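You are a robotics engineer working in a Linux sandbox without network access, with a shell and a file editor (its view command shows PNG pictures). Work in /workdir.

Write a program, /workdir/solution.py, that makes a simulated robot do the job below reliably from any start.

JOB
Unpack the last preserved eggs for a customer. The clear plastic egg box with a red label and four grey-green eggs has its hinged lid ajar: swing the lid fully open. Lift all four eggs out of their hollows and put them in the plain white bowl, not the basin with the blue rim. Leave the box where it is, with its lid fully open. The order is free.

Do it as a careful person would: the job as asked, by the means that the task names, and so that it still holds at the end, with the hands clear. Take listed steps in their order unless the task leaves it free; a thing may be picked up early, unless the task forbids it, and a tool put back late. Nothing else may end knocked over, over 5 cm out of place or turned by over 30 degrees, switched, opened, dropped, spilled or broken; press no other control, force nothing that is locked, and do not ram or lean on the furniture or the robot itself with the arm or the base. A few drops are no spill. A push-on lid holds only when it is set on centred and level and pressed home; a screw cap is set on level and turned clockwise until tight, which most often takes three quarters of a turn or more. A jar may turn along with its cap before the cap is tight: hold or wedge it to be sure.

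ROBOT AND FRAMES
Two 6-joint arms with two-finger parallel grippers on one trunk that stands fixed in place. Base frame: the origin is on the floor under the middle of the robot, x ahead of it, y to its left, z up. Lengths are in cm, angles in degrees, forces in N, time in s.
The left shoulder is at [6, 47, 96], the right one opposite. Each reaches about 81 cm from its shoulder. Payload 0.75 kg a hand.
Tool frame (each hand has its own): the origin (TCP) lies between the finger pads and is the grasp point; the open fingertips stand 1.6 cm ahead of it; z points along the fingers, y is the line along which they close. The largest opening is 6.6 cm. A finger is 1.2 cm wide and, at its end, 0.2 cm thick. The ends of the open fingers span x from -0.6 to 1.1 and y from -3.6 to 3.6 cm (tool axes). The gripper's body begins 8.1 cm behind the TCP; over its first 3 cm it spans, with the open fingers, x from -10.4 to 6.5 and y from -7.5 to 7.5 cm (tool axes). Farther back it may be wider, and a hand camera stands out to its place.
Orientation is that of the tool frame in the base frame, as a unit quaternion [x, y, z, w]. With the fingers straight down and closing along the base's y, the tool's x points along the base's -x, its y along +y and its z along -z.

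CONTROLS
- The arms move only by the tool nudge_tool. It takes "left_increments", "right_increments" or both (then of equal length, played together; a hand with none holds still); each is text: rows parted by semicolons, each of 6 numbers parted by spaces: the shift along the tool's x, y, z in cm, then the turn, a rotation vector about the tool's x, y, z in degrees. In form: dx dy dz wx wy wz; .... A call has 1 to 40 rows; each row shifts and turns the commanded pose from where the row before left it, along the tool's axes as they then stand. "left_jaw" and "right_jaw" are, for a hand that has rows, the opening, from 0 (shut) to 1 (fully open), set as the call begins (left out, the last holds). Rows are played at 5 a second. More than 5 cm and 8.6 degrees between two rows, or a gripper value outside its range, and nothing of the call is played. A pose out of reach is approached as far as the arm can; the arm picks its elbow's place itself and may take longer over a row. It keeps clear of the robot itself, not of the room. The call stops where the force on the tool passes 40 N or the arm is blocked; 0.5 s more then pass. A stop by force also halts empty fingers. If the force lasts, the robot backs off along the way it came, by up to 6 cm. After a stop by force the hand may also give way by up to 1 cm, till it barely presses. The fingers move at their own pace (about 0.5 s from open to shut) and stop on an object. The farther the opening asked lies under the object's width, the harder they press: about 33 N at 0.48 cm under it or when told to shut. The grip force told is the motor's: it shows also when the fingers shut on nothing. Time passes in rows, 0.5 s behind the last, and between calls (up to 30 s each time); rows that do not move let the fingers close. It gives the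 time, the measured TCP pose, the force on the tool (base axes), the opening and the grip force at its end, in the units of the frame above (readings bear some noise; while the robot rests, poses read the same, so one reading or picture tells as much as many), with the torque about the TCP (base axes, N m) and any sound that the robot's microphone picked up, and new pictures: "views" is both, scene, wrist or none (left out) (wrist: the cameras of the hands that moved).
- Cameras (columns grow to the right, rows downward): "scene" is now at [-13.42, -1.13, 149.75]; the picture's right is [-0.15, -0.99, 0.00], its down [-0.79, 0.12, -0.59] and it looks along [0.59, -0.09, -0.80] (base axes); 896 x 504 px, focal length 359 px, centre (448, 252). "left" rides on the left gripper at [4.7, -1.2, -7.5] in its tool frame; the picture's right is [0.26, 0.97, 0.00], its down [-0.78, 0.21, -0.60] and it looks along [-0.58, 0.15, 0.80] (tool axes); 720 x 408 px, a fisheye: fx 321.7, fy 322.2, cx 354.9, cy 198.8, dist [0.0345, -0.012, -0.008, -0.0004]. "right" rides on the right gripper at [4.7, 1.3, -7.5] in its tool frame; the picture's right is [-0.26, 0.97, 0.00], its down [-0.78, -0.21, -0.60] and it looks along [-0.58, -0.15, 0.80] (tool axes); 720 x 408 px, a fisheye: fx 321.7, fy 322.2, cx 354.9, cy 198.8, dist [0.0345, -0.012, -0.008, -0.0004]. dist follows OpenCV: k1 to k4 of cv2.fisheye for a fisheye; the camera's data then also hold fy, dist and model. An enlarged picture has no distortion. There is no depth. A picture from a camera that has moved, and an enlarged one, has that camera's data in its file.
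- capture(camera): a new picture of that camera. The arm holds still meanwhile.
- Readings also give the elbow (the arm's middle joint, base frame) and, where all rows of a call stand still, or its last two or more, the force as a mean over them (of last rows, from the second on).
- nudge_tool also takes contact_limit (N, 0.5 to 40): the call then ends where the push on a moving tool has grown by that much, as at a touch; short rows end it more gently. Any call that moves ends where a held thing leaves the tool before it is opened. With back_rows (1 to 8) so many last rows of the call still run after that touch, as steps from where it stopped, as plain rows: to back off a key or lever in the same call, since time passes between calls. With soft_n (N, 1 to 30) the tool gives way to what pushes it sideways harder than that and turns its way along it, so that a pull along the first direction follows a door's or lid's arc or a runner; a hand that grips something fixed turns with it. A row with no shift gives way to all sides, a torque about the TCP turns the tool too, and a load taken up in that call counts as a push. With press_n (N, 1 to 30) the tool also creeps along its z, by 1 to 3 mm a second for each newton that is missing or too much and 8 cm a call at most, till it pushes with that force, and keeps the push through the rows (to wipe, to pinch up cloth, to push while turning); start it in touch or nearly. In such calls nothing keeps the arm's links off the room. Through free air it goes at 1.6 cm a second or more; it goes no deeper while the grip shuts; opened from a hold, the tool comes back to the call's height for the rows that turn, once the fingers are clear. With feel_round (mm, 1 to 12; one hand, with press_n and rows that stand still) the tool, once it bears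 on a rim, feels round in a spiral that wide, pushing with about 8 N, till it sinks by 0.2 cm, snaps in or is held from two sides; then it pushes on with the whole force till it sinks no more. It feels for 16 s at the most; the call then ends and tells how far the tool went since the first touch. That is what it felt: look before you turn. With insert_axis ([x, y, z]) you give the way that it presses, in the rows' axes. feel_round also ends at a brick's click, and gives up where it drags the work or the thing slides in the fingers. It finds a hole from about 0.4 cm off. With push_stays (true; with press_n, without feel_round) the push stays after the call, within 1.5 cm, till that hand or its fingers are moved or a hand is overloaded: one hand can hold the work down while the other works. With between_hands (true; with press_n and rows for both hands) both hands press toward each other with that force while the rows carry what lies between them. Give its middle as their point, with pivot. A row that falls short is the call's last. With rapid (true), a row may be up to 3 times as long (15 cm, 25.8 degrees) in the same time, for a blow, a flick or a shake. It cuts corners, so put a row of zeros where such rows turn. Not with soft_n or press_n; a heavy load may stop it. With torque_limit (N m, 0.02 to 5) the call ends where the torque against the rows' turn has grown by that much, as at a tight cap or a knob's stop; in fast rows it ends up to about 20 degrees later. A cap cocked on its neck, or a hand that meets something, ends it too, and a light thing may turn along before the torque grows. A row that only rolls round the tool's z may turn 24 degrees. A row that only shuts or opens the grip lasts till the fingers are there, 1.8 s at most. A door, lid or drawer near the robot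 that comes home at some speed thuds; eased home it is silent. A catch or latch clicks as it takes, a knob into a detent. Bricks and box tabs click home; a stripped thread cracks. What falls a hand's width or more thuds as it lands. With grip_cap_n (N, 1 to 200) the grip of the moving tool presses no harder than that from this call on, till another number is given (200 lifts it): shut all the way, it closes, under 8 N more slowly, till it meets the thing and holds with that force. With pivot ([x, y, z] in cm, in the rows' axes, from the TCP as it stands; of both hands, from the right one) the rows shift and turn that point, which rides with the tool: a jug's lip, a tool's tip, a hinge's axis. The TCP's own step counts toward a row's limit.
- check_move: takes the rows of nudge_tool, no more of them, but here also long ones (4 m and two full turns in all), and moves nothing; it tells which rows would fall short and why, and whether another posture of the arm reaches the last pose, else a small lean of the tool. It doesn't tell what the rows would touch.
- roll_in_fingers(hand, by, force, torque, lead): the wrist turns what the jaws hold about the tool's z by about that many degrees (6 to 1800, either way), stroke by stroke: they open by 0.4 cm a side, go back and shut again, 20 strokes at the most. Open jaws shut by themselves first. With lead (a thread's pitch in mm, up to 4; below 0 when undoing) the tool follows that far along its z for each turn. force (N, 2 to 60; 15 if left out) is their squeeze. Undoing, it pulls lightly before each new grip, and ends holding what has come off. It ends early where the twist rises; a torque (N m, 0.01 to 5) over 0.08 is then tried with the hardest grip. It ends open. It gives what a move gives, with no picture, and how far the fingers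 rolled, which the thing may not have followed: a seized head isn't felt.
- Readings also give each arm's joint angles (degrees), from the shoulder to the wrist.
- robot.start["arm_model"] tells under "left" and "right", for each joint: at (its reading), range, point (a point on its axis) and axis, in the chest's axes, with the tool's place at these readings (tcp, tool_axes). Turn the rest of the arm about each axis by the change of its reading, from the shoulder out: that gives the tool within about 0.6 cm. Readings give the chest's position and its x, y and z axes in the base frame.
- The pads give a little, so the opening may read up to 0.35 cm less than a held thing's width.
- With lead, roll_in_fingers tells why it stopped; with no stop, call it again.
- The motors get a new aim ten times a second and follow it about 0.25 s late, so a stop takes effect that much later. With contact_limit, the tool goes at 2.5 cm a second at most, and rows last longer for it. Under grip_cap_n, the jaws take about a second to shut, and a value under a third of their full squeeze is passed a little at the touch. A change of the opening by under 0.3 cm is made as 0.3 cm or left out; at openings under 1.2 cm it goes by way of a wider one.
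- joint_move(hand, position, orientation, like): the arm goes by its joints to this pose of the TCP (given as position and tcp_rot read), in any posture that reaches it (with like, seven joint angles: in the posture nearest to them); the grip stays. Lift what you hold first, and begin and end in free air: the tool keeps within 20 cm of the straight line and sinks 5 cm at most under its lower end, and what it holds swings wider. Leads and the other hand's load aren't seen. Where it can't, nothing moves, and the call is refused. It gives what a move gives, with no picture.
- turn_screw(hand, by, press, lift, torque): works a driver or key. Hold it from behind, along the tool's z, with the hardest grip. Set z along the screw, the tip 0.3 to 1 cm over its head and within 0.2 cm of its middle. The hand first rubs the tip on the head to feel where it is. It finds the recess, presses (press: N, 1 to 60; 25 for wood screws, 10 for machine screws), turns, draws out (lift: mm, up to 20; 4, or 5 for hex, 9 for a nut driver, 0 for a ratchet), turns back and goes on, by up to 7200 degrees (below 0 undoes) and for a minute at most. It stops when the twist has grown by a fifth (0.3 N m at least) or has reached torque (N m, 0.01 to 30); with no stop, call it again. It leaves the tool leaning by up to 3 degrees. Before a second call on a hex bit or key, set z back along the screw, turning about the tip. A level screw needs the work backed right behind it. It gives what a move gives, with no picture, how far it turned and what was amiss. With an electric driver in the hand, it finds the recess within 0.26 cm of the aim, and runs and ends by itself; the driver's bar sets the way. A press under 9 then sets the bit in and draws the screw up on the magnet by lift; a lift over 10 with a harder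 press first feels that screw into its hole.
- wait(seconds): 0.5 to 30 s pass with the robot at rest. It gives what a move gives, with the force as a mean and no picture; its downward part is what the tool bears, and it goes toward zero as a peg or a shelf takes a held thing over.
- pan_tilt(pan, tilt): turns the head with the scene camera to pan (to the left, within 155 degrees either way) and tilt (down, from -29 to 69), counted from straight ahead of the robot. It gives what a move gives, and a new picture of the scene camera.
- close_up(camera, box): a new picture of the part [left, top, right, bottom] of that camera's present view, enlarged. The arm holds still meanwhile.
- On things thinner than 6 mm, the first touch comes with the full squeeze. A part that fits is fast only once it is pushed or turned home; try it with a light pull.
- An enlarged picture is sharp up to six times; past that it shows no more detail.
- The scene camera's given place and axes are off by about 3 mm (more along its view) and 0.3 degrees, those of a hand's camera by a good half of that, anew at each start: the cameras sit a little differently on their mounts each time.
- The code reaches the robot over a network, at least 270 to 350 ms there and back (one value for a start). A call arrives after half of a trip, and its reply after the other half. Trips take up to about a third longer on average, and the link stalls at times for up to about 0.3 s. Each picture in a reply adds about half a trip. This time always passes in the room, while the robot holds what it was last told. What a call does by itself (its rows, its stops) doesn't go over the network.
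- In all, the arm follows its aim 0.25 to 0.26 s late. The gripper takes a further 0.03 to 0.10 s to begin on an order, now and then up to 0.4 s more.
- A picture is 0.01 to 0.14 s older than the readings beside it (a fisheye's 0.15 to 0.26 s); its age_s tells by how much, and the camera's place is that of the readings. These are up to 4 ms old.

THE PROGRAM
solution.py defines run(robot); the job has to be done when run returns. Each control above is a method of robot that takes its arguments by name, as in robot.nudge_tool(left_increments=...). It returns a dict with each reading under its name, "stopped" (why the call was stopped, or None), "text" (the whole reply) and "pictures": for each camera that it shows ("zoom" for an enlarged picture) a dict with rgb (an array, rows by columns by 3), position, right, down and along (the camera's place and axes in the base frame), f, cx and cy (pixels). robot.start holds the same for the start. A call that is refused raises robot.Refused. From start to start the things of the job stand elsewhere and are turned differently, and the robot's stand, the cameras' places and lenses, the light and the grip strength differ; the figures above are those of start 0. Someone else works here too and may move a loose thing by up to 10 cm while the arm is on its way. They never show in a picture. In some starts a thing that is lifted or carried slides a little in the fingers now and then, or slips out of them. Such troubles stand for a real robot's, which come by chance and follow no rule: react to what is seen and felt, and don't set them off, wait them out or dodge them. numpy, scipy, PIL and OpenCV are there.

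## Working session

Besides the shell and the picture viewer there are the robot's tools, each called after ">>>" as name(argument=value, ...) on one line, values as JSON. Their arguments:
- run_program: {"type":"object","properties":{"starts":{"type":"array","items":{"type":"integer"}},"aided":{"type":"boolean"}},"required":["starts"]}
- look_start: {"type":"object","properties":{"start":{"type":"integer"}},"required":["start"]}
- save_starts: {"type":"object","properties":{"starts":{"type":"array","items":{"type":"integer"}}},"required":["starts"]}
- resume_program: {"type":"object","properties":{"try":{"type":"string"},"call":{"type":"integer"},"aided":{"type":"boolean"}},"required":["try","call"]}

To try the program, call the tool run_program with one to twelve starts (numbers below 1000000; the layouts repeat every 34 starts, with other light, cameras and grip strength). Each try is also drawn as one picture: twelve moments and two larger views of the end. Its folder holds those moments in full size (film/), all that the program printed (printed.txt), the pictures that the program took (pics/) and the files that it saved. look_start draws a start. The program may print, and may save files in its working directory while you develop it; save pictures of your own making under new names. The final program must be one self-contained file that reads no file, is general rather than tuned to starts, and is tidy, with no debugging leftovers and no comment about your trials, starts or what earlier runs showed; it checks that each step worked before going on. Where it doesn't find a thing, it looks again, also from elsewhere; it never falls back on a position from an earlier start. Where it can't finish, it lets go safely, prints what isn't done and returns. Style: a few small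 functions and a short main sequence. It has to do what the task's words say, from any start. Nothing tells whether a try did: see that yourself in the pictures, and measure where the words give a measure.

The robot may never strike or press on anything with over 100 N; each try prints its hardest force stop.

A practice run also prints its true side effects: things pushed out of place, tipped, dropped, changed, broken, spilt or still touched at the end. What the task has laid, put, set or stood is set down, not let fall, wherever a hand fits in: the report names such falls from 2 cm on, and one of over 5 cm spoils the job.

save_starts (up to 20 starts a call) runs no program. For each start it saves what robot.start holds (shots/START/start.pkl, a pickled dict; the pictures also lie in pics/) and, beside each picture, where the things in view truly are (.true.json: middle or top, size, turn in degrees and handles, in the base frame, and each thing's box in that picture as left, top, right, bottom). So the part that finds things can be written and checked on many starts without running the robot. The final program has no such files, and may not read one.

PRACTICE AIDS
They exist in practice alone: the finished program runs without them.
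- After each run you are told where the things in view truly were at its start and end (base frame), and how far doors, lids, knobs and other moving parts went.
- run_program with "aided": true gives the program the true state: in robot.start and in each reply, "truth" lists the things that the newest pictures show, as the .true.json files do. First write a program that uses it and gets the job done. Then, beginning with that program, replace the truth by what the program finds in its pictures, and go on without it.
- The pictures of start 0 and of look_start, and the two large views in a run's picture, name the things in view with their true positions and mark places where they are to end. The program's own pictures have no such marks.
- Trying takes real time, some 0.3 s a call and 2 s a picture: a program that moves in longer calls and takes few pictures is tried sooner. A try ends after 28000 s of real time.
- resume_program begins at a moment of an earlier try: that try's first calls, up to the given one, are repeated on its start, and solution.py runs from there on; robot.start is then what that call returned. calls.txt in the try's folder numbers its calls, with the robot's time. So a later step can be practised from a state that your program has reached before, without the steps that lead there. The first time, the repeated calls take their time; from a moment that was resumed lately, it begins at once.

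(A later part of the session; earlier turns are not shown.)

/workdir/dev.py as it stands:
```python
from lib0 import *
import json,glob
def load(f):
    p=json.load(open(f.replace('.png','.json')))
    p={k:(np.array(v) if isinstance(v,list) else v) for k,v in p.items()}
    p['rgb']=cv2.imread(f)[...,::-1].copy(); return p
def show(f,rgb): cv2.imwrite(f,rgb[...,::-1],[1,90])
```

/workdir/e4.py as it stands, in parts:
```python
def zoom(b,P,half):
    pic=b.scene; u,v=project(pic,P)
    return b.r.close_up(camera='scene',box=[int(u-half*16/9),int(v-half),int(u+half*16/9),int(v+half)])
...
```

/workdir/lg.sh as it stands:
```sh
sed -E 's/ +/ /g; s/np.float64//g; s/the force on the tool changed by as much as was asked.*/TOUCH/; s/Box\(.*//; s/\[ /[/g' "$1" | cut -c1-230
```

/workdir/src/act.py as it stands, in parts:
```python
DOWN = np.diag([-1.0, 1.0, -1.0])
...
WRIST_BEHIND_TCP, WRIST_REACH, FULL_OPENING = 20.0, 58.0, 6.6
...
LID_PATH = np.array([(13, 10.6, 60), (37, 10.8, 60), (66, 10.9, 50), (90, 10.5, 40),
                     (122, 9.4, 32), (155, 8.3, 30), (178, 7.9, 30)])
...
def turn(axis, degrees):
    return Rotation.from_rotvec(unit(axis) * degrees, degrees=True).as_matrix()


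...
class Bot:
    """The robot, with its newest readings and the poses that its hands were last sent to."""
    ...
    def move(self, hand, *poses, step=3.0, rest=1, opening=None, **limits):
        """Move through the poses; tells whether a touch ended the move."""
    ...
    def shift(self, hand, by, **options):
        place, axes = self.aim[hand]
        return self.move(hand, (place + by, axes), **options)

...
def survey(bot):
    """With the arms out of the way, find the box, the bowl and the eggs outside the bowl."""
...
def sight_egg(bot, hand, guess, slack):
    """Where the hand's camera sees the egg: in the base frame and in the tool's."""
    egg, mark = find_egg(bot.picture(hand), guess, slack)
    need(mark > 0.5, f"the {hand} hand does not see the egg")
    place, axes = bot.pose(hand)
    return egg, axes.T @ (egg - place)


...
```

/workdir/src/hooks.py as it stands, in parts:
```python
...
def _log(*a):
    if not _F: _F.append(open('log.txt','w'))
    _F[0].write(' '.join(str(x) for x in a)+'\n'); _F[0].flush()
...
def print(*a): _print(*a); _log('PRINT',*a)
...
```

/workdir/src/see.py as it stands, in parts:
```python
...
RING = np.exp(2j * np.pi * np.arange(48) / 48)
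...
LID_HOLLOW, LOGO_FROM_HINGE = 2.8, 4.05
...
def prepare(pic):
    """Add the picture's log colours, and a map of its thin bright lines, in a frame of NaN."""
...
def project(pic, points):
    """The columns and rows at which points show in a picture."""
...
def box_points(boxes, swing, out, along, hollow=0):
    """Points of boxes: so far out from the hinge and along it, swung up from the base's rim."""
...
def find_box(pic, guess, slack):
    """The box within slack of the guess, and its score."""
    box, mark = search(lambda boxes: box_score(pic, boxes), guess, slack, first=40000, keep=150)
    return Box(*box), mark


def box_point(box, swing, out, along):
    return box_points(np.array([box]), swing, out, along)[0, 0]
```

View /workdir/v/a.jpg

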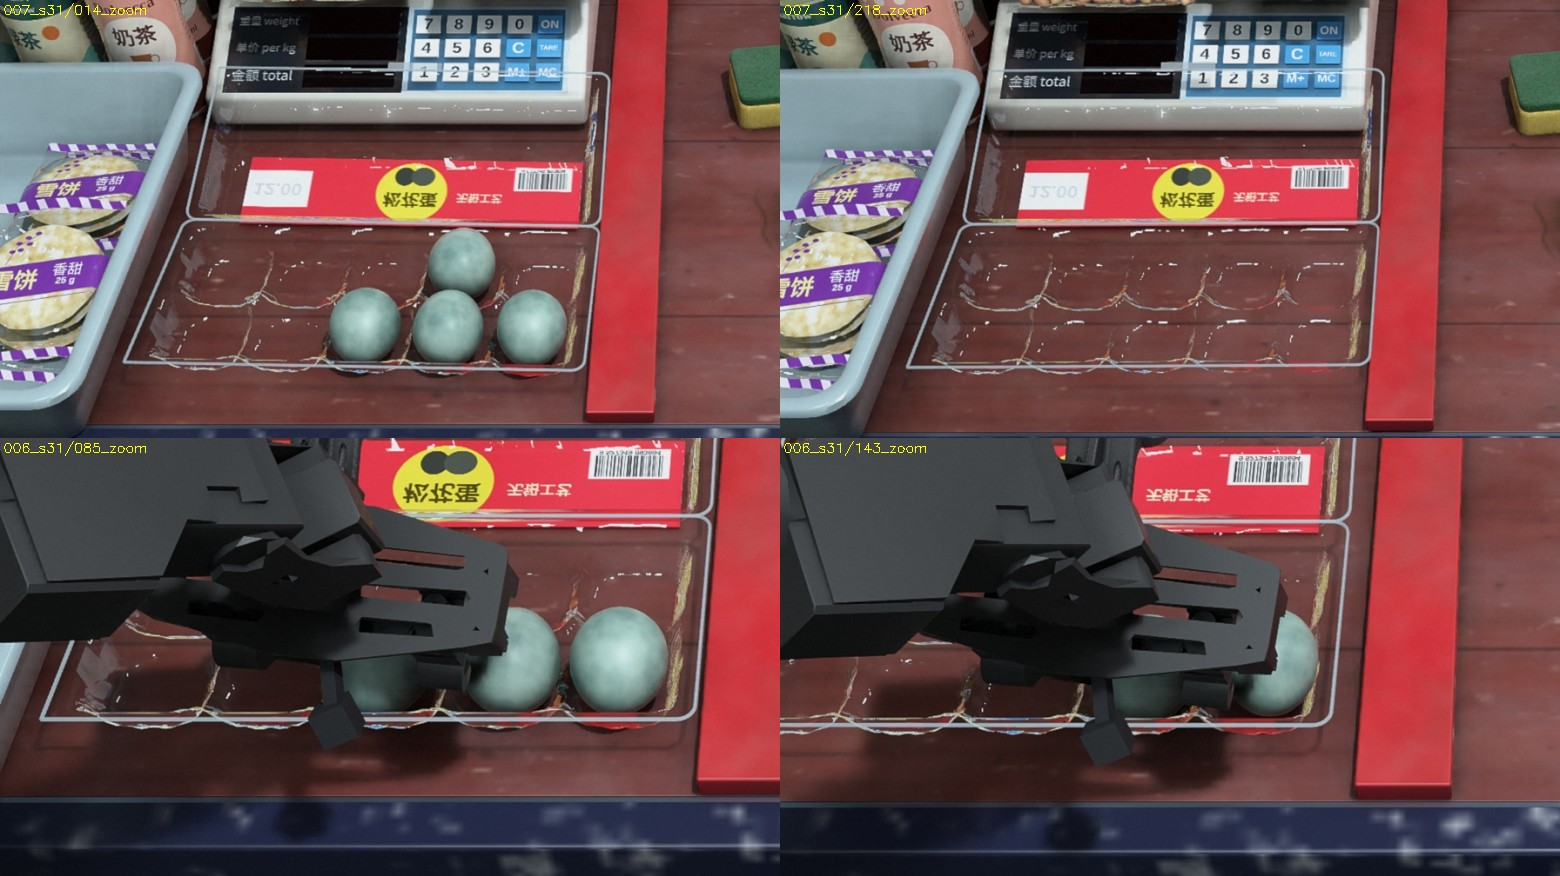

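```bash
cd /workdir && cat > src/exp.py <<'E'

def _run(robot):
    bot=Bot(robot); box,bowl,eggs=survey(bot)
    def pose(swing, out, lean, back=0):
        axes = turn(Z, box.yaw) @ turn(Y, -lean) @ DOWN
        return box_point(box, swing, out, 6) - (1.6 + back) * axes[:, 2], axes
    e=LID_PATH[0]
    bot.move("left", pose(*e, back=15), pose(*e, back=6), opening=0)
    for st in [*LID_PATH[:-1],(168,8.1,30),(178,7.9,30),(184,7.9,30),(190,7.9,30)]:
        _log('stop',st); bot.move('left',pose(*st),step=1.2); robot.capture(camera='scene')
    bot.move("left", pose(146, 7.2, 30), pose(78, 14.3, 20))
    box,bowl,eggs=survey(bot)
    eggs=sorted([e for e in eggs if e[0]<box.x-6.4],key=lambda e:-e[1])
    for egg,roll,tilt in ((eggs[0],12,20),(eggs[0],20,20),(eggs[0],12,8),(eggs[0],0,8)):
        _log('TRY',roll,tilt)
        axes=turn(X,-roll)@turn(Y,-tilt)@DOWN; seat=np.array([.35,-.1,.9]); hand='left'
        bot.move(hand, (egg - axes @ [-1, 0, 14], axes), (egg - axes @ [-1, 0, 8.5], axes), opening=FULL_OPENING)
        egg,seen=sight_egg(bot,hand,egg,3.5)
        for back in (4,2,.9,.3,-.2,-.7):
            bot.shift(hand,bot.pose(hand)[1]@(seen-seat-back*Z),step=.6,opening=5.1)
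            egg,seen=sight_egg(bot,hand,egg,1.5)
            if bot.now['left_contact_force'][2]>8: break
        robot.capture(camera='scene')
        bot.shift(hand,-10*axes[:,2],step=1)
    survey(bot)
E
cat src/see.py src/act.py src/hooks.py src/exp.py > solution.py
```

```text
(no output)
```

>>> run_program(starts=[31,0], aided=true)

```text
start 31: the program ran to its end; ended at 128 s after 96 calls; force stops 0; side effects: none; picture: runs/008_start31/film.png
truly, at the start (base frame, cm): large egg box lid middle [44.8, 21.9, 92.2], turned to 23.6 degrees (shut 0.0, open 170.0); large preserved egg middle [40.6, 21.9, 87.5], turned -91.0 degrees; noodle bowl middle [44.2, -19.8, 89.2], turned 100.0 degrees; large preserved egg middle [40.7, 16.5, 87.5], turned 90.0 degrees; large preserved egg middle [40.7, 11.1, 87.5], turned -90.0 degrees; large preserved egg middle [46.4, 16.5, 87.5], turned 90.0 degrees; large egg box middle [43.5, 21.9, 86.4], turned -90.0 degrees; sweet rice cracker pack middle [43.6, 43.1, 89.2], turned -88.0 degrees; sweet rice cracker pack middle [43.4, 43.3, 86.7], turned -92.0 degrees; white tray middle [46.6, 48.5, 88.7], turned -89.0 degrees; sweet rice cracker pack middle [52.4, 43.6, 88.4], turned -86.0 degrees; sweet rice cracker pack middle [53.4, 43.6, 86.2], turned -89.0 degrees; bottle cap middle [66.5, 42.4, 105.3], turned -78.0 degrees; one key middle [64.6, 21.4, 89.6], slid to -0.0 (shut 0.0, open 0.2); bottle cap middle [66.3, 49.1, 105.3], turned -112.0 degrees; two key middle [64.6, 19.1, 89.6], slid to -0.0 (shut 0.0, open 0.2)
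truly, at the end (base frame, cm): large egg box lid middle [56.5, 22.4, 86.9], turned to 170.0 degrees (shut 0.0, open 170.0); large preserved egg middle [40.1, 22.3, 87.5], turned -106.0 degrees; noodle bowl middle [44.2, -19.8, 89.2], turned 100.0 degrees; large preserved egg middle [40.6, 16.9, 87.5], turned 90.0 degrees; large preserved egg middle [40.6, 11.5, 87.5], turned -90.0 degrees; large preserved egg middle [46.3, 17.0, 87.5], turned 90.0 degrees; sweet rice cracker pack middle [43.6, 43.1, 89.2], turned -88.0 degrees; sweet rice cracker pack middle [43.4, 43.3, 86.7], turned -92.0 degrees; white tray middle [46.6, 48.5, 88.7], turned -89.0 degrees; sweet rice cracker pack middle [52.4, 43.6, 88.4], turned -86.0 degrees; milk biscuit roll middle [42.6, 72.1, 92.5], turned -90.0 degrees; milk biscuit roll middle [42.8, 68.7, 87.9], turned -90.0 degrees; sweet rice cracker pack middle [53.4, 43.6, 86.2], turned -89.0 degrees; large egg box middle [43.4, 22.4, 86.4], turned -90.0 degrees; bottle cap middle [66.3, 49.1, 105.3], turned -112.0 degrees; bottle cap middle [66.5, 42.4, 105.3], turned -78.0 degrees
truly, parts that move: large egg box lid turns from 0 (shut) to 170 (open) degrees: 23.6 at the start, 23.6 to 170 on the way, 170 at the end; one key slides from 0 (shut) to 2 (open) mm: -0 at the start, -0 to -0 on the way, -0 at the end; two key slides from 0 (shut) to 2 (open) mm: -0 at the start, -0 to -0 on the way, -0 at the end; three key slides from 0 (shut) to 2 (open) mm: -0 at the start, -0 to -0 on the way, -0 at the end; add key slides from 0 (shut) to 2 (open) mm: -0 at the start, -0 to -0 on the way, -0 at the end; four key slides from 0 (shut) to 2 (open) mm: -0 at the start, -0 to -0 on the way, -0 at the end; five key slides from 0 (shut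) to 2 (open) mm: -0 at the start, -0 to -0 on the way, -0 at the end; seven key slides from 0 (shut) to 2 (open) mm: -0 at the start, -0 to -0 on the way, -0 at the end

start 0: the program ran to its end; ended at 123 s after 86 calls; force stops 0; side effects: none; picture: runs/008_start0/film.png
truly, at the start (base frame, cm): large egg box lid middle [44.8, 16.9, 92.2], turned to 23.6 degrees (shut 0.0, open 170.0); large preserved egg middle [40.6, 16.9, 87.5], turned -91.0 degrees; noodle bowl middle [44.5, -12.7, 89.2], turned 56.0 degrees; large preserved egg middle [40.7, 11.5, 87.5], turned 90.0 degrees; large preserved egg middle [40.7, 6.1, 87.5], turned -90.0 degrees; large preserved egg middle [46.4, 11.5, 87.5], turned 90.0 degrees; large egg box middle [43.5, 16.9, 86.4], turned -90.0 degrees; sweet rice cracker pack middle [43.6, 38.1, 89.2], turned -88.0 degrees; sweet rice cracker pack middle [43.4, 38.3, 86.7], turned -92.0 degrees; sweet rice cracker pack middle [52.4, 38.6, 88.4], turned -86.0 degrees; white tray middle [46.6, 43.5, 88.7], turned -89.0 degrees; sweet rice cracker pack middle [53.4, 38.6, 86.2], turned -89.0 degrees; one key middle [64.6, 16.4, 89.6], slid to -0.0 (shut 0.0, open 0.2); bottle cap middle [66.5, 37.4, 105.3], turned -78.0 degrees; two key middle [64.6, 14.1, 89.6], slid to -0.0 (shut 0.0, open 0.2); three key middle [64.6, 11.7, 89.6], slid to -0.0 (shut 0.0, open 0.2)
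truly, at the end (base frame, cm): large egg box lid middle [56.6, 16.8, 86.9], turned to 170.0 degrees (shut 0.0, open 170.0); large preserved egg middle [40.3, 16.9, 87.5], turned -90.0 degrees; noodle bowl middle [44.5, -12.7, 89.2], turned 56.0 degrees; large preserved egg middle [40.7, 11.2, 87.5], turned 91.0 degrees; large preserved egg middle [40.8, 5.8, 87.5], turned -89.0 degrees; large preserved egg middle [46.4, 11.3, 87.5], turned 91.0 degrees; sweet rice cracker pack middle [43.6, 38.1, 89.2], turned -88.0 degrees; sweet rice cracker pack middle [43.4, 38.3, 86.7], turned -92.0 degrees; white tray middle [46.6, 43.5, 88.7], turned -89.0 degrees; milk biscuit roll middle [42.6, 67.1, 92.5], turned -90.0 degrees; milk biscuit roll middle [42.8, 63.7, 87.9], turned -90.0 degrees; sweet rice cracker pack middle [52.4, 38.6, 88.4], turned -86.0 degrees; sweet rice cracker pack middle [41.9, 74.8, 95.1], turned -168.0 degrees; sweet rice cracker pack middle [53.4, 38.6, 86.2], turned -89.0 degrees; egg cake pack middle [41.2, 74.6, 92.3], turned -88.0 degrees; milk biscuit roll middle [42.2, 70.5, 87.9], turned -90.0 degrees
truly, parts that move: large egg box lid turns from 0 (shut) to 170 (open) degrees: 23.6 at the start, 23.6 to 170 on the way, 170 at the end; one key slides from 0 (shut) to 2 (open) mm: -0 at the start, -0 to -0 on the way, -0 at the end; two key slides from 0 (shut) to 2 (open) mm: -0 at the start, -0 to -0 on the way, -0 at the end; three key slides from 0 (shut) to 2 (open) mm: -0 at the start, -0 to -0 on the way, -0 at the end; cash drawer slides from 0 (shut) to 330 (open) mm: 0 at the start, 0 to 0 on the way, 0 at the end; four key slides from 0 (shut) to 2 (open) mm: -0 at the start, -0 to -0 on the way, -0 at the end; five key slides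 from 0 (shut) to 2 (open) mm: -0 at the start, -0 to -0 on the way, -0 at the end; seven key slides from 0 (shut) to 2 (open) mm: -0 at the start, -0 to -0 on the way, -0 at the end
```

```bash
cd /workdir && for s in 31 0; do bash lg.sh runs/008_start$s/log.txt | grep -v "^ egg\|^ bowl" | sed -E 's/ bowl \[.*//' | awk '/^stop|TRY/{printf "\n"} {printf "%s |",$0} /in tool/{printf "\n"}' | sed -E 's/ w [0-9.]+ [0-9.]+//g'; done
```

```text
 #1 2s l [26.29 45.07 113.89] F [10 -3 7]  | #2 4s r [27.19 -43.03 112.01] F [10 1 10]  | TRUTH lid [(23.6, [49.9, 21.9])] box [([43.5, 21.9, 86.4], -90.0, 0)] | box #3 [49.6 22.17 -1.16 31.43] 0.73 | box #4 [49.57 22.23 0.06 24.13] 0.83 | #5 11s l [32.78 28.37 94.24] F [-6 6 4]  |
stop [13. 10.6 60. ] | #6 13s l [37.87 28.29 91.22] F [-8 7 5]  | TRUTH lid [(23.6, [49.9, 21.9])] box [([43.5, 21.9, 86.4], -90.0, 0)] |
stop [37. 10.8 60. ] | #8 15s l [39.49 28.37 94.27] F [0 -2 -10]  | TRUTH lid [(33.3, [49.9, 21.9])] box [([43.5, 21.9, 86.4], -90.0, 0)] |
stop [66. 10.9 50. ] | #10 18s l [43.83 28.29 98.04] F [-2 0 -7]  | TRUTH lid [(60.9, [50.2, 21.9])] box [([43.8, 22.0, 86.4], -91.0, 0)] |
stop [90. 10.5 40. ] | #12 20s l [48.42 28.2 99.71] F [-11 6 -4]  | TRUTH lid [(85.0, [50.2, 21.9])] box [([43.8, 22.0, 86.4], -91.0, 0)] |
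stop [122. 9.4 32. ] | #14 22s l [53.54 28.14 97.26] F [-14 7 -2]  | TRUTH lid [(106.8, [50.2, 21.9])] box [([43.8, 22.0, 86.4], -91.0, 0)] |
stop [155. 8.3 30. ] | #16 25s l [56.12 28.27 92.81] F [-14 5 1]  | TRUTH lid [(129.8, [50.2, 21.9])] box [([43.8, 22.0, 86.4], -91.0, 0)] |
stop (168, 8.1, 30) | #18 27s l [56.71 28.03 91.37] F [-2 1 6]  | TRUTH lid [(163.8, [50.2, 21.9])] box [([43.8, 22.0, 86.4], -91.0, 0)] |
stop (178, 7.9, 30) | #20 29s l [56.79 28.04 90.04] F [1 -1 6]  | TRUTH lid [(163.8, [50.2, 21.9])] box [([43.8, 22.0, 86.4], -91.0, 0)] |
stop (184, 7.9, 30) | #22 30s l [56.81 28.06 89.21] F [1 -2 6]  | TRUTH lid [(163.8, [50.2, 21.9])] box [([43.8, 22.0, 86.4], -91.0, 0)] |
stop (190, 7.9, 30) | #24 32s l [56.77 28.13 88.41] F [2 -1 6]  | TRUTH lid [(163.8, [50.2, 21.9])] box [([43.8, 22.0, 86.4], -91.0, 0)] | #26 35s l [46.17 28.31 101.95] F [3 0 -8]  | #27 38s l [26.27 45.02 113.44] F [3 -2 -7]  | TRUTH lid [(163.9, [50.2, 21.9])] box [([43.8, 22.0, 86.4], -91.0, 0)] | box #28 [50.01 22.26 -0.73 167.21] 0.77 | box #29 [49.93 22.23 -0.74 165.96] 0.80 |
TRY 12 20 | #30 44s l [37.23 23.98 95.47] F [0 -1 7]  | in tool [0.15 0.82 9.51] |
 #32 48s l [39.07 23.97 91.01] F [1 -1 7]  | in tool [-0.34 0.19 4.87] |
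 #34 50s l [40.15 24.04 89.08] F [-11 6 2]  | in tool [-0.34 -0.22 2.68] |
 #36 52s l [41.07 23.87 88.52] F [-10 6 4]  | in tool [0.26 -0.08 1.77] |
 #38 54s l [41.34 23.86 88.01] F [-10 6 3]  | in tool [0.32 -0.16 1.17] |
 #40 56s l [41.59 23.71 87.64] F [-9 7 3]  | in tool [0.34 -0.22 0.76] |
 #42 58s l [41.75 23.61 87.2 ] F [-10 8 6]  | in tool [0.31 -0.32 0.34] |
 TRUTH lid [(164.2, [50.2, 21.6])] box [([43.8, 21.7, 86.4], -90.0, 0)] | #45 62s l [38.45 25.42 94.99] F [2 -2 -10]  |
TRY 20 20 | #46 64s l [37.27 25.17 95.04] F [0 0 6]  | in tool [-0.15 0.56 9.1 ] |
 #48 67s l [38.92 24.49 91.06] F [-7 3 3]  | in tool [-0.6 0.04 4.82] |
 #50 70s l [40.44 24.09 89.55] F [-10 6 2]  | in tool [0.14 -0.15 2.74] |
 #52 72s l [40.97 23.83 88.8 ] F [-11 4 2]  | in tool [0.28 -0.12 1.9 ] |
 #54 74s l [41.34 23.65 88.21] F [-10 6 4]  | in tool [0.39 -0.21 1.14] |
 #56 76s l [41.57 23.56 87.86] F [-10 8 4]  | in tool [0.43 -0.28 0.73] |
 #58 78s l [41.72 23.53 87.65] F [-14 14 9]  | in tool [0.49 -0.33 0.61] |
 TRUTH lid [(164.6, [50.2, 21.6])] box [([43.8, 21.6, 86.4], -90.0, 0)] | #61 82s l [38.42 26.02 95.39] F [9 -5 -5]  |
TRY 12 8 | #62 84s l [39.06 24.27 96.08] F [2 -1 6]  | in tool [0.49 -0.34 9.19] |
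 #64 87s l [39.58 23.09 91.94] F [0 0 6]  | in tool [0.08 0.35 4.78] |
 #66 90s l [40.07 23.02 90.07] F [-1 -2 6]  | in tool [0.03 0.2 2.88] |
 #68 92s l [40.52 23.08 88.96] F [0 -1 6]  | in tool [0.18 -0.02 1.81] |
 #70 94s l [40.68 23.08 88.37] F [-3 1 5]  | in tool [0.21 -0.14 1.16] |
 #72 96s l [40.75 23.06 87.74] F [-8 5 3]  | in tool [0.13 -0.26 0.52] |
 #74 98s l [40.96 22.94 87.46] F [-10 6 3]  | in tool [0.25 -0.25 0.27] |
 TRUTH lid [(165.5, [49.9, 21.8])] box [([43.5, 21.7, 86.4], -89.0, 0)] | #77 102s l [39.55 24.9 95.69] F [1 -2 -9]  |
TRY 0 8 | #78 104s l [38.89 22.41 96.31] F [0 -1 6]  | in tool [0.19 0.39 9.82] |
 #80 107s l [39.87 22.79 91.39] F [0 -2 7]  | in tool [-0.1 0.31 4.7 ] |
 #82 110s l [40.55 23.19 89.65] F [1 -1 8]  | in tool [0.15 -0.03 2.74] |
 #84 112s l [40.9 23.24 88.7 ] F [0 -1 6]  | in tool [0.24 0.01 1.67] |
 #86 114s l [41.06 23.29 88.3 ] F [0 -2 7]  | in tool [0.26 0.01 1.3 ] |
 #88 116s l [41.26 23.43 87.73] F [0 -2 6]  | in tool [0.37 -0.06 0.62] |
 #90 118s l [41.3 23.5 87.26] F [0 -2 6]  | in tool [0.26 -0.07 0.15] |
 TRUTH lid [(170.0, [49.9, 22.0])] box [([43.5, 22.0, 86.4], -90.0, 0)] | #93 122s l [39.8 23.83 95.34] F [2 0 -9]  | #94 125s l [26.22 45.14 113.4 ] F [3 -2 -7]  | TRUTH lid [(170.0, [49.8, 22.4])] box [([43.4, 22.4, 86.4], -90.0, 0)] | box #95 [49.6 22.78 0.05 173.81] 0.73 | box #96 [49.59 22.73 0.06 168.13] 0.80 | #1 3s l [26.4 45.16 113.92] F [11 -1 8]  | #2 6s r [27.17 -43.09 112. ] F [11 3 8]  | TRUTH lid [(23.6, [49.9, 16.9])] box [] | box #3 [49.89 16.98 -0.61 24.1 ] 0.75 | box #4 [49.88 17.08 -0.04 24.14] 0.82 | #5 14s l [32.88 23.3 94.42] F [-5 4 4]  |
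stop [13. 10.6 60. ] | #6 16s l [38.12 23.3 91.24] F [-7 8 4]  | TRUTH lid [(23.6, [49.9, 16.9])] box [([43.5, 16.9, 86.4], -90.0, 0)] |
stop [37. 10.8 60. ] | #8 18s l [39.7 23.23 94.22] F [-1 -1 -9]  | TRUTH lid [(29.9, [49.9, 16.9])] box [([43.5, 16.9, 86.4], -90.0, 0)] |
stop [66. 10.9 50. ] | #10 20s l [44.05 23.33 97.82] F [-1 -1 -8]  | TRUTH lid [(58.7, [49.9, 16.9])] box [([43.5, 16.9, 86.4], -90.0, 0)] |
stop [90. 10.5 40. ] | #12 23s l [48.54 23.17 99.63] F [-12 10 -4]  | TRUTH lid [(83.7, [49.9, 16.9])] box [([43.5, 16.9, 86.4], -90.0, 0)] |
stop [122. 9.4 32. ] | #14 25s l [53.69 23.05 97.32] F [-14 10 -3]  | TRUTH lid [(107.7, [49.9, 16.9])] box [([43.5, 16.9, 86.4], -90.0, 0)] |
stop [155. 8.3 30. ] | #16 28s l [56.35 23.12 92.84] F [-16 8 0]  | TRUTH lid [(152.5, [49.9, 16.9])] box [([43.5, 16.9, 86.4], -90.0, 0)] |
stop (168, 8.1, 30) | #18 30s l [56.92 22.9 91.51] F [0 -1 5]  | TRUTH lid [(170.0, [49.9, 16.9])] box [([43.5, 16.9, 86.4], -90.0, 0)] |
stop (178, 7.9, 30) | #20 32s l [56.97 22.91 90.13] F [2 -3 6]  | TRUTH lid [(170.0, [49.9, 16.9])] box [([43.5, 16.9, 86.4], -90.0, 0)] |
stop (184, 7.9, 30) | #22 34s l [57.04 22.87 89.31] F [2 -2 5]  | TRUTH lid [(170.0, [49.9, 16.9])] box [([43.5, 16.9, 86.4], -90.0, 0)] |
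stop (190, 7.9, 30) | #24 35s l [56.98 22.95 88.43] F [3 -3 7]  | TRUTH lid [(170.0, [49.9, 16.9])] box [([43.5, 16.9, 86.4], -90.0, 0)] | #26 38s l [46.45 23.2 101.82] F [0 0 -9]  | #27 41s l [26.34 45.12 113.8 ] F [10 -3 7]  | TRUTH lid [(170.0, [49.9, 16.9])] box [] | box #28 [50.31 17.02 -0.04 175.67] 0.76 | box #29 [49.99 16.99 -0.21 170.59] 0.81 |
TRY 12 20 | #30 48s l [37.12 18.62 95.6 ] F [0 -2 6]  | in tool [-0.73 0.92 9.63] |
 #32 52s l [39.7 18.81 91.12] F [-4 1 5]  | in tool [0.27 -0.55 4.82] |
 #34 54s l [40.32 18.24 89.22] F [-10 9 1]  | in tool [0.04 -0.42 2.71] |
 #36 56s l [40.86 17.74 88.8 ] F [-11 10 4]  | in tool [0.31 -0.16 2.09] |
 #38 58s l [41.27 17.41 88.79] F [-15 12 15]  | in tool [0.63 0. 1.72] |
 TRUTH lid [(170.0, [50.1, 16.6])] box [([43.7, 16.6, 86.4], -90.0, 0)] | #41 63s l [38.13 19.47 95.84] F [4 -4 -8]  |
TRY 20 20 | #42 64s l [37.12 19.8 95.28] F [0 -1 7]  | in tool [-0.49 0.61 10.03] |
 #44 68s l [39.36 18.95 90.21] F [-9 6 2]  | in tool [-0.16 -0.77 4.53] |
 #46 70s l [40.51 17.95 89.16] F [-8 8 2]  | in tool [0.51 -0.21 2.65] |
 #48 72s l [40.69 17.7 88.89] F [-14 14 9]  | in tool [0.54 -0.12 2.24] |
 TRUTH lid [(170.0, [50.0, 16.6])] box [([43.6, 16.6, 86.4], -90.0, 0)] | #51 77s l [37.51 20.43 96.3 ] F [6 -6 -4]  |
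TRY 12 8 | #52 79s l [38.91 18.89 95.98] F [-1 0 5]  | in tool [-0.65 0.5 9.17] |
 #54 82s l [40.43 18.37 92.03] F [2 -2 7]  | in tool [0.22 -0.02 5.4 ] |
 #56 85s l [40.96 17.98 89.6 ] F [1 0 6]  | in tool [0.37 -0.31 2.89] |
 #58 87s l [41.15 17.79 88.42] F [-3 3 5]  | in tool [0.42 -0.23 1.54] |
 #60 89s l [41.13 17.69 88.15] F [-4 6 5]  | in tool [0.33 -0.2 1.27] |
 #62 91s l [41.23 17.66 87.45] F [-9 11 5]  | in tool [0.3 -0.3 0.6] |
 #64 93s l [41.33 17.61 87.19] F [-14 14 7]  | in tool [0.4 -0.32 0.27] |
 TRUTH lid [(170.0, [50.0, 16.6])] box [([43.6, 16.6, 86.4], -90.0, 0)] | #67 97s l [39.66 19.06 95.17] F [0 -1 -8]  |
TRY 0 8 | #68 99s l [38.94 16.99 96.33] F [2 -1 6]  | in tool [-0.79 0.92 9.39] |
 #70 102s l [40.51 17.76 92.09] F [1 -2 6]  | in tool [0.32 -0.19 4.96] |
 #72 105s l [40.91 17.64 90.09] F [1 -2 7]  | in tool [0.4 -0.16 2.99] |
 #74 107s l [41. 17.61 88.87] F [1 -2 6]  | in tool [0.25 -0.2 1.86] |
 #76 109s l [41.08 17.56 88.05] F [-4 2 4]  | in tool [0.26 -0.21 0.9 ] |
 #78 111s l [41.11 17.55 87.72] F [-6 6 3]  | in tool [0.24 -0.25 0.57] |
 #80 113s l [41.14 17.53 87.52] F [-12 10 4]  | in tool [0.27 -0.28 0.28] |
 TRUTH lid [(170.0, [49.8, 16.8])] box [([43.4, 16.7, 86.4], -89.0, 0)] | #83 117s l [40.02 17.73 95.61] F [1 0 -10]  | #84 121s l [25.91 44.95 113.43] F [1 -2 -7]  | TRUTH lid [(170.0, [49.9, 16.8])] box [] | box #85 [50.06 16.94 0.05 173.27] 0.74 | box #86 [49.91 16.87 0.5 170.2 ] 0.81 |
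```

```bash
cd /workdir && cat > t4.py <<'E'
import sys; sys.path.insert(0,'src')
from dev import *
import see
from see import *
def overlay(p,b):
    im=p['rgb'].copy()
    P=[box_point(b,sw,o,l) for sw in(0,b.lid) for o,l in [(o,l) for o in np.linspace(0,12.9,9) for l in(-14.5,14.5)]+[(o,l) for l in np.linspace(-12,12,9) for o in (0,12.9)]]
    P+=list(box_points(np.array([b]),b.lid,LOGO_FROM_HINGE+2.4*RING.real[::3],2.4*RING.imag[::3],LID_HOLLOW)[0])
    im=cv2.resize(im,None,fx=2,fy=2,interpolation=cv2.INTER_CUBIC)
    for u,v in zip(*project(p,np.array(P))): cv2.circle(im,(int(16*u),int(16*v)),14,(0,255,0),-1,cv2.LINE_AA,3)
    u,v=project(p,np.array(P)); return im[max(0,int(2*v.min())-30):int(2*v.max())+30,int(2*u.min())-30:int(2*u.max())+30]
if __name__=='__main__':
  ims=[]
  for f,g in ((sorted(glob.glob('runs/008_start31/pics/*zoom.png'))[1],[50.2,21.9,-1,163.9]),(sorted(glob.glob('runs/008_start31/pics/*zoom.png'))[2],[49.8,22.4,0,170])):
    p=prepare(load(f)); b,m=find_box(p,g,[1.5,1.5,3,15]); print(np.array(b),m); ims.append(cv2.resize(overlay(p,b),(1100,700)))
  show('v/a.jpg',np.vstack(ims))
E
python3 t4.py
```

```text
[ 49.91  22.21  -0.56 165.98] 0.8033718
[ 49.57  22.73   0.05 168.08] 0.80265605
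```

View /workdir/v/a.jpg

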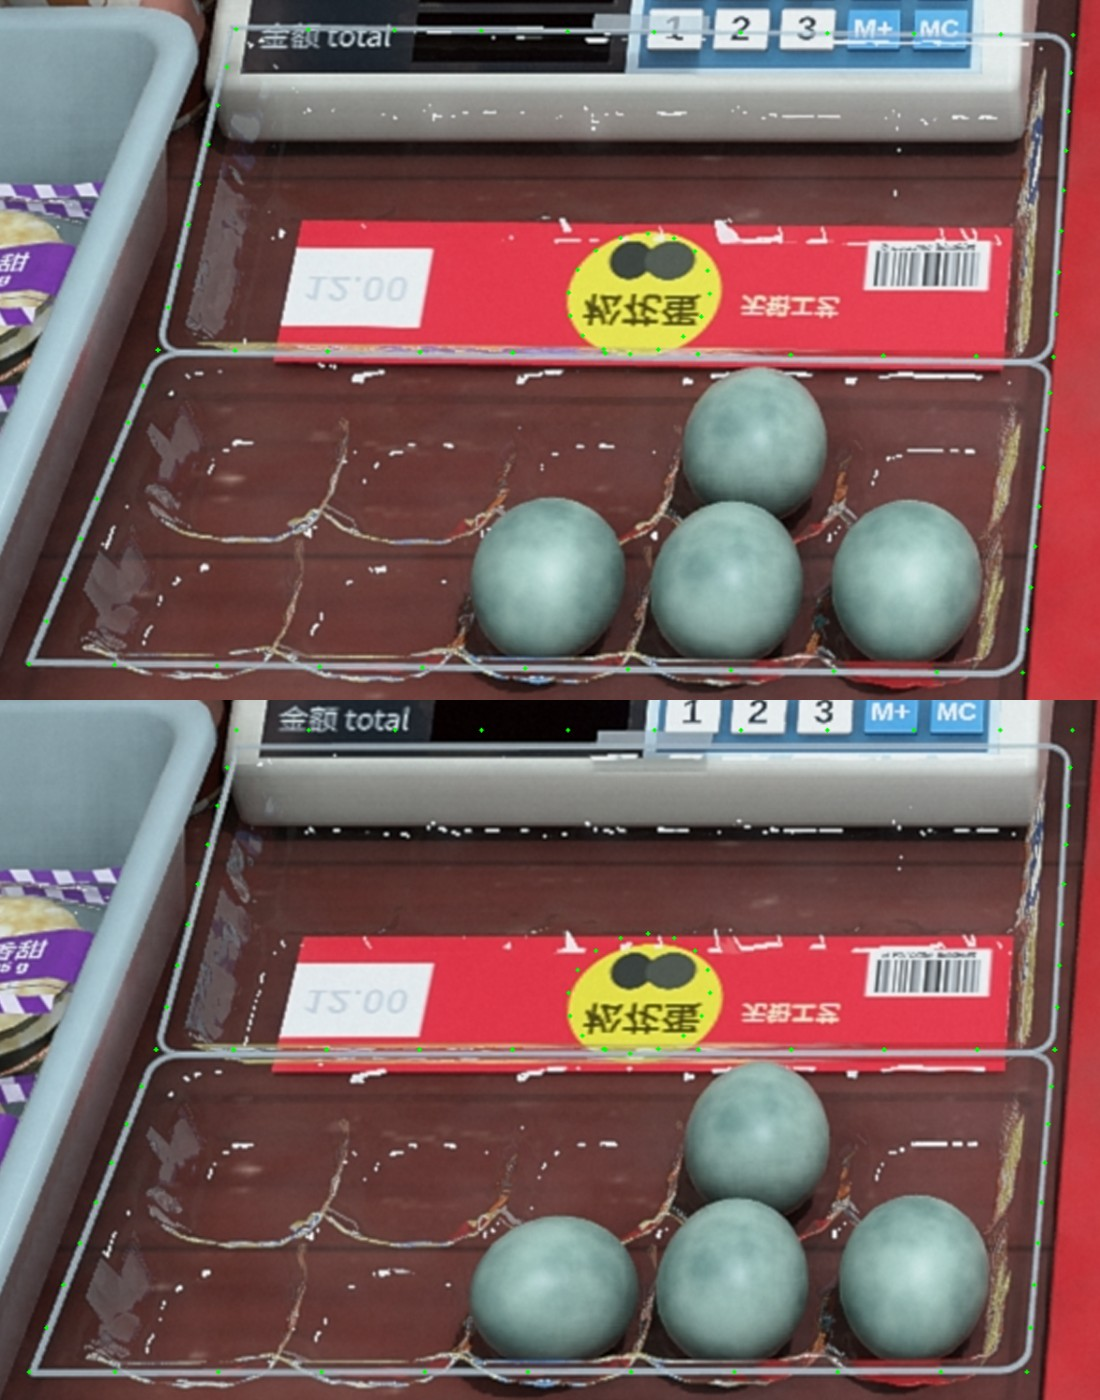

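```bash
cd /workdir && ls && cat src/see.py
```

```text
build.sh
dev.py
e1.py
e2.py
e3.py
e4.py
kin.py
lg.sh
lib0.py
lib1.py
lidfit.py
m.py
mont.py
pics
pnp0.py
runs
shots
solution.py
src
start0
t1.py
t2.py
t3.py
t4.py
t_egg.py
t_tip.py
tab.py
truecam.py
v
vis.py
"""Swing the egg box's lid fully open and lay its four eggs in the white bowl.

Lengths are in cm and angles in degrees, in the robot's base frame.
"""
from collections import namedtuple

import cv2
import numpy as np
from scipy.spatial.transform import Rotation

X, Y, Z = np.eye(3)
RING = np.exp(2j * np.pi * np.arange(48) / 48)

COUNTER = 85.0
WORK_MIDDLE, WORK_REACH = np.array([46.0, -3.0]), np.array([22.0, 45.0])
EGG_RADIUS, EGG_LEVEL = 2.25, COUNTER + 2.4
BOWL_RADIUS, BOWL_RIM = 9.45, COUNTER + 8.5
BOX_DEPTH, BOX_HALF_LENGTH, BOX_RIM = 12.9, 14.5, COUNTER + 2.8
LID_HOLLOW, LOGO_FROM_HINGE = 2.8, 4.05

Box = namedtuple("Box", "x y yaw lid")  # the hinge's middle, the box's turn, the lid's angle


def unit(v):
    return v / np.linalg.norm(v, axis=-1, keepdims=True)


def ramp(value, low, high):
    """0 at low, 1 at high, and 0 where the value is unknown."""
    return np.nan_to_num(np.clip((value - low) / (high - low), 0, 1))


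def prepare(pic):
    """Add the picture's log colours, and a map of its thin bright lines, in a frame of NaN."""
    colours = np.log(cv2.GaussianBlur(pic["rgb"].astype(np.float32), (0, 0), 1.1) + 8)
    lines = cv2.morphologyEx(colours[..., 1], cv2.MORPH_TOPHAT, np.ones((9, 9)))
    lines = np.tanh(lines / 0.25)
    layers = np.dstack([colours, lines + cv2.GaussianBlur(lines, (0, 0), 3)])
    return dict(pic, layers=np.pad(layers, [(1, 1), (1, 1), (0, 0)], constant_values=np.nan))


def project(pic, points):
    """The columns and rows at which points show in a picture."""
    rel = points - np.asarray(pic["position"])
    x, y, z = (rel @ np.asarray(pic[axis]) for axis in ("right", "down", "along"))
    scale = 1 / np.maximum(z, 1e-6)
    if pic.get("model") == "fisheye":
        side = np.hypot(x, y) + 1e-9
        angle = np.arctan2(side, z)
        scale = angle * np.polyval([*pic["dist"][::-1], 1], angle ** 2) / side
    return pic["cx"] + pic["f"] * x * scale, pic["cy"] + pic.get("fy", pic["f"]) * y * scale


def sample(pic, points):
    """Log red, green and blue and the line strength that the picture shows at points."""
    columns, rows = project(pic, points)
    height, width, _ = pic["layers"].shape
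    values = pic["layers"][np.clip(rows + 1, 0, height - 1).astype(int),
                           np.clip(columns + 1, 0, width - 1).astype(int)]
    return np.moveaxis(values, -1, 0)


def search(score, middle, reach, first=3000, keep=60, rounds=50):
    """The parameters within reach of the middle that score best, and their score."""
    rng = np.random.default_rng(0)
    middle, reach = np.array(middle, float), np.array(reach, float)
    tries = rng.uniform(-1, 1, (first, len(middle)))
    marks = np.concatenate([score(middle + reach * part) for part in np.array_split(tries, first // 1000)])
    for _ in range(rounds):
        best = np.argsort(-marks)[:keep]
        base, one, other = tries[rng.choice(best, (3, keep))]
        new = np.clip(base + 0.7 * (one - other), -1, 1)
        tries, marks = np.r_[tries[best], new], np.r_[marks[best], score(middle + reach * new)]
    return middle + reach * tries[marks.argmax()], marks.max()


def egg_outlines(pic, eggs):
    sight = eggs[:, :3] - pic["position"]
    far = np.linalg.norm(sight, axis=1, keepdims=True)
    across = unit(np.cross(pic["down"], sight))
    stretch = eggs[:, 3:4] + 1j * eggs[:, 4:5]
    oval = (RING * (1 + abs(stretch)) + stretch * RING.conj()) * EGG_RADIUS
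    oval /= np.sqrt(np.maximum(1 - (EGG_RADIUS / far) ** 2, 0.1))
    return oval.real[..., None] * across[:, None] + oval.imag[..., None] * np.cross(sight / far, across)[:, None], far, stretch


def egg_score(pic, eggs):
    """How well grey-green ovals show, for rows of centre and stretch."""
    outline, far, stretch = egg_outlines(pic, eggs)
    gap = max(0.03, 1.3 * far.mean() / pic["f"] / EGG_RADIUS)
    scales = np.array([0.3, 0.65, 1 - 3 * gap, 1 - gap, 1 + gap, 1.12 + gap])
    red, green, blue, _ = sample(pic, eggs[:, None, :3] + scales[:, None, None, None] * outline)
    tint = green - red
    eggy = ramp(tint, -0.02, 0.07) * ramp(tint, 0.45, 0.33) * ramp(abs(blue - green + 0.06), 0.22, 0.13)
    greener, brighter = np.diff(-tint[2:5], axis=0), abs(np.diff(green[2:5], axis=0))
    step = np.nan_to_num(3 * (greener[1] - 0.5 * abs(greener[0])).clip(0) + (brighter[1] - brighter[0]).clip(0) * (1 - 0.7 * eggy[5]))
    edge = step / (step + 0.3) * ramp(tint[2], -0.3, -0.1)
    marks = (edge + 0.2 * eggy[1] * (1 - eggy[5])).mean(1) * np.sqrt(eggy[:2].mean((0, 2)))
    return marks - 3 * np.maximum(abs(stretch[:, 0]) - 0.1, 0) - 2 * (abs(stretch[:, 0]) - 0.04) ** 2


def find_egg(pic, guess, slack, known=()):
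    """The centre of an egg within slack of the guess, other than the known ones, and its score."""
    def score(eggs):
        sight = unit(eggs[:, :3] - pic["position"])
        taken = sum(np.linalg.norm(np.cross(sight, egg - pic["position"]), axis=1) < 2.6 for egg in known)
        return egg_score(pic, eggs) - taken
    egg, mark = search(score, [*guess, 0, 0], [*(np.ones(3) * slack), 0.1, 0.1])
    find_egg.last = egg
    return egg[:3], mark


def find_eggs(pic, middle, reach, least):
    """All eggs within reach of the middle that score at least so much."""
    eggs = []
    while len(eggs) < 4:
        egg, mark = find_egg(pic, middle, reach, eggs)
        if mark < least:
            break
        eggs.append(egg)
    return eggs


def bowl_score(pic, centres):
    """How well a white disc of the bowl's size, with no pale or blue rim round it, shows."""
    circle = np.stack([RING.real, RING.imag, 0 * RING.real], 1)
    gap = max(0.1, 1.5 * np.linalg.norm(centres.mean(0) - pic["position"]) / pic["f"])
    radii = BOWL_RADIUS + np.array([-3, -1.2, -gap, gap, 1.2])
    red, green, blue, _ = sample(pic, centres[:, None] + radii[:, None, None, None] * circle)
    white = ramp(abs(green - red) + abs(blue - green), 0.3, 0.15) * ramp(blue, 4.2, 4.8)
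    edge = ramp(blue[2] - blue[3], 0, 0.6) + 0.5 * ramp(blue[1] - blue[4], 0.1, 0.5)
    return (white[1] * (edge + 0.3 * white[0]) * (1 - ramp(blue[4] - red[4], 0.1, 0.3))).mean(1) / 1.8


def box_points(boxes, swing, out, along, hollow=0):
    """Points of boxes: so far out from the hinge and along it, swung up from the base's rim."""
    swing = np.radians(swing)
    ahead = hollow * np.sin(swing) - out * np.cos(swing)
    flat = boxes[:, :1] + 1j * boxes[:, 1:2] + (ahead + 1j * along) * np.exp(1j * np.radians(boxes[:, 2:3]))
    up = BOX_RIM + out * np.sin(swing) + hollow * np.cos(swing)
    return np.stack(np.broadcast_arrays(flat.real, flat.imag, up), -1)


def box_score(pic, boxes):
    """How well the white rims of base and lid, the red label and its yellow logo show."""
    side, front = np.linspace(1, BOX_DEPTH - 1, 10), np.linspace(-13, 13, 20)
    out = np.r_[side, side, np.full(20, BOX_DEPTH)]
    along = np.r_[np.repeat([-BOX_HALF_LENGTH, BOX_HALF_LENGTH], 10), front]
    lid = boxes[:, 3:]
    base_rim, lid_rim = (ramp(sample(pic, box_points(boxes, swing, out, along))[3], 0, 2).mean(1) for swing in (0, lid))
    spot = 1.7 * RING[::4]
    red, green, blue, _ = sample(pic, box_points(boxes, lid, LOGO_FROM_HINGE + spot.real, spot.imag, LID_HOLLOW))
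    logo = (ramp(green - blue, 0.1, 0.5) * ramp(red - green, -0.15, -0.05)).mean(1)
    out, along = np.meshgrid([2.2, 4, 6], [-7, -5, -3.5, 3.5, 5, 7])
    red, green, _, _ = sample(pic, box_points(boxes, lid, out.ravel(), along.ravel(), LID_HOLLOW))
    label = ramp(red - green, 0.3, 0.7).mean(1)
    return 0.4 * base_rim + 0.25 * lid_rim + 0.2 * logo + 0.15 * label


def find_bowl(pic, guess, slack):
    """The middle of the bowl's rim within slack of the guess, and its score."""
    return search(lambda centres: bowl_score(pic, centres), guess, slack, first=8000)


def find_box(pic, guess, slack):
    """The box within slack of the guess, and its score."""
    box, mark = search(lambda boxes: box_score(pic, boxes), guess, slack, first=40000, keep=150)
    return Box(*box), mark


def box_point(box, swing, out, along):
    return box_points(np.array([box]), swing, out, along)[0, 0]
```

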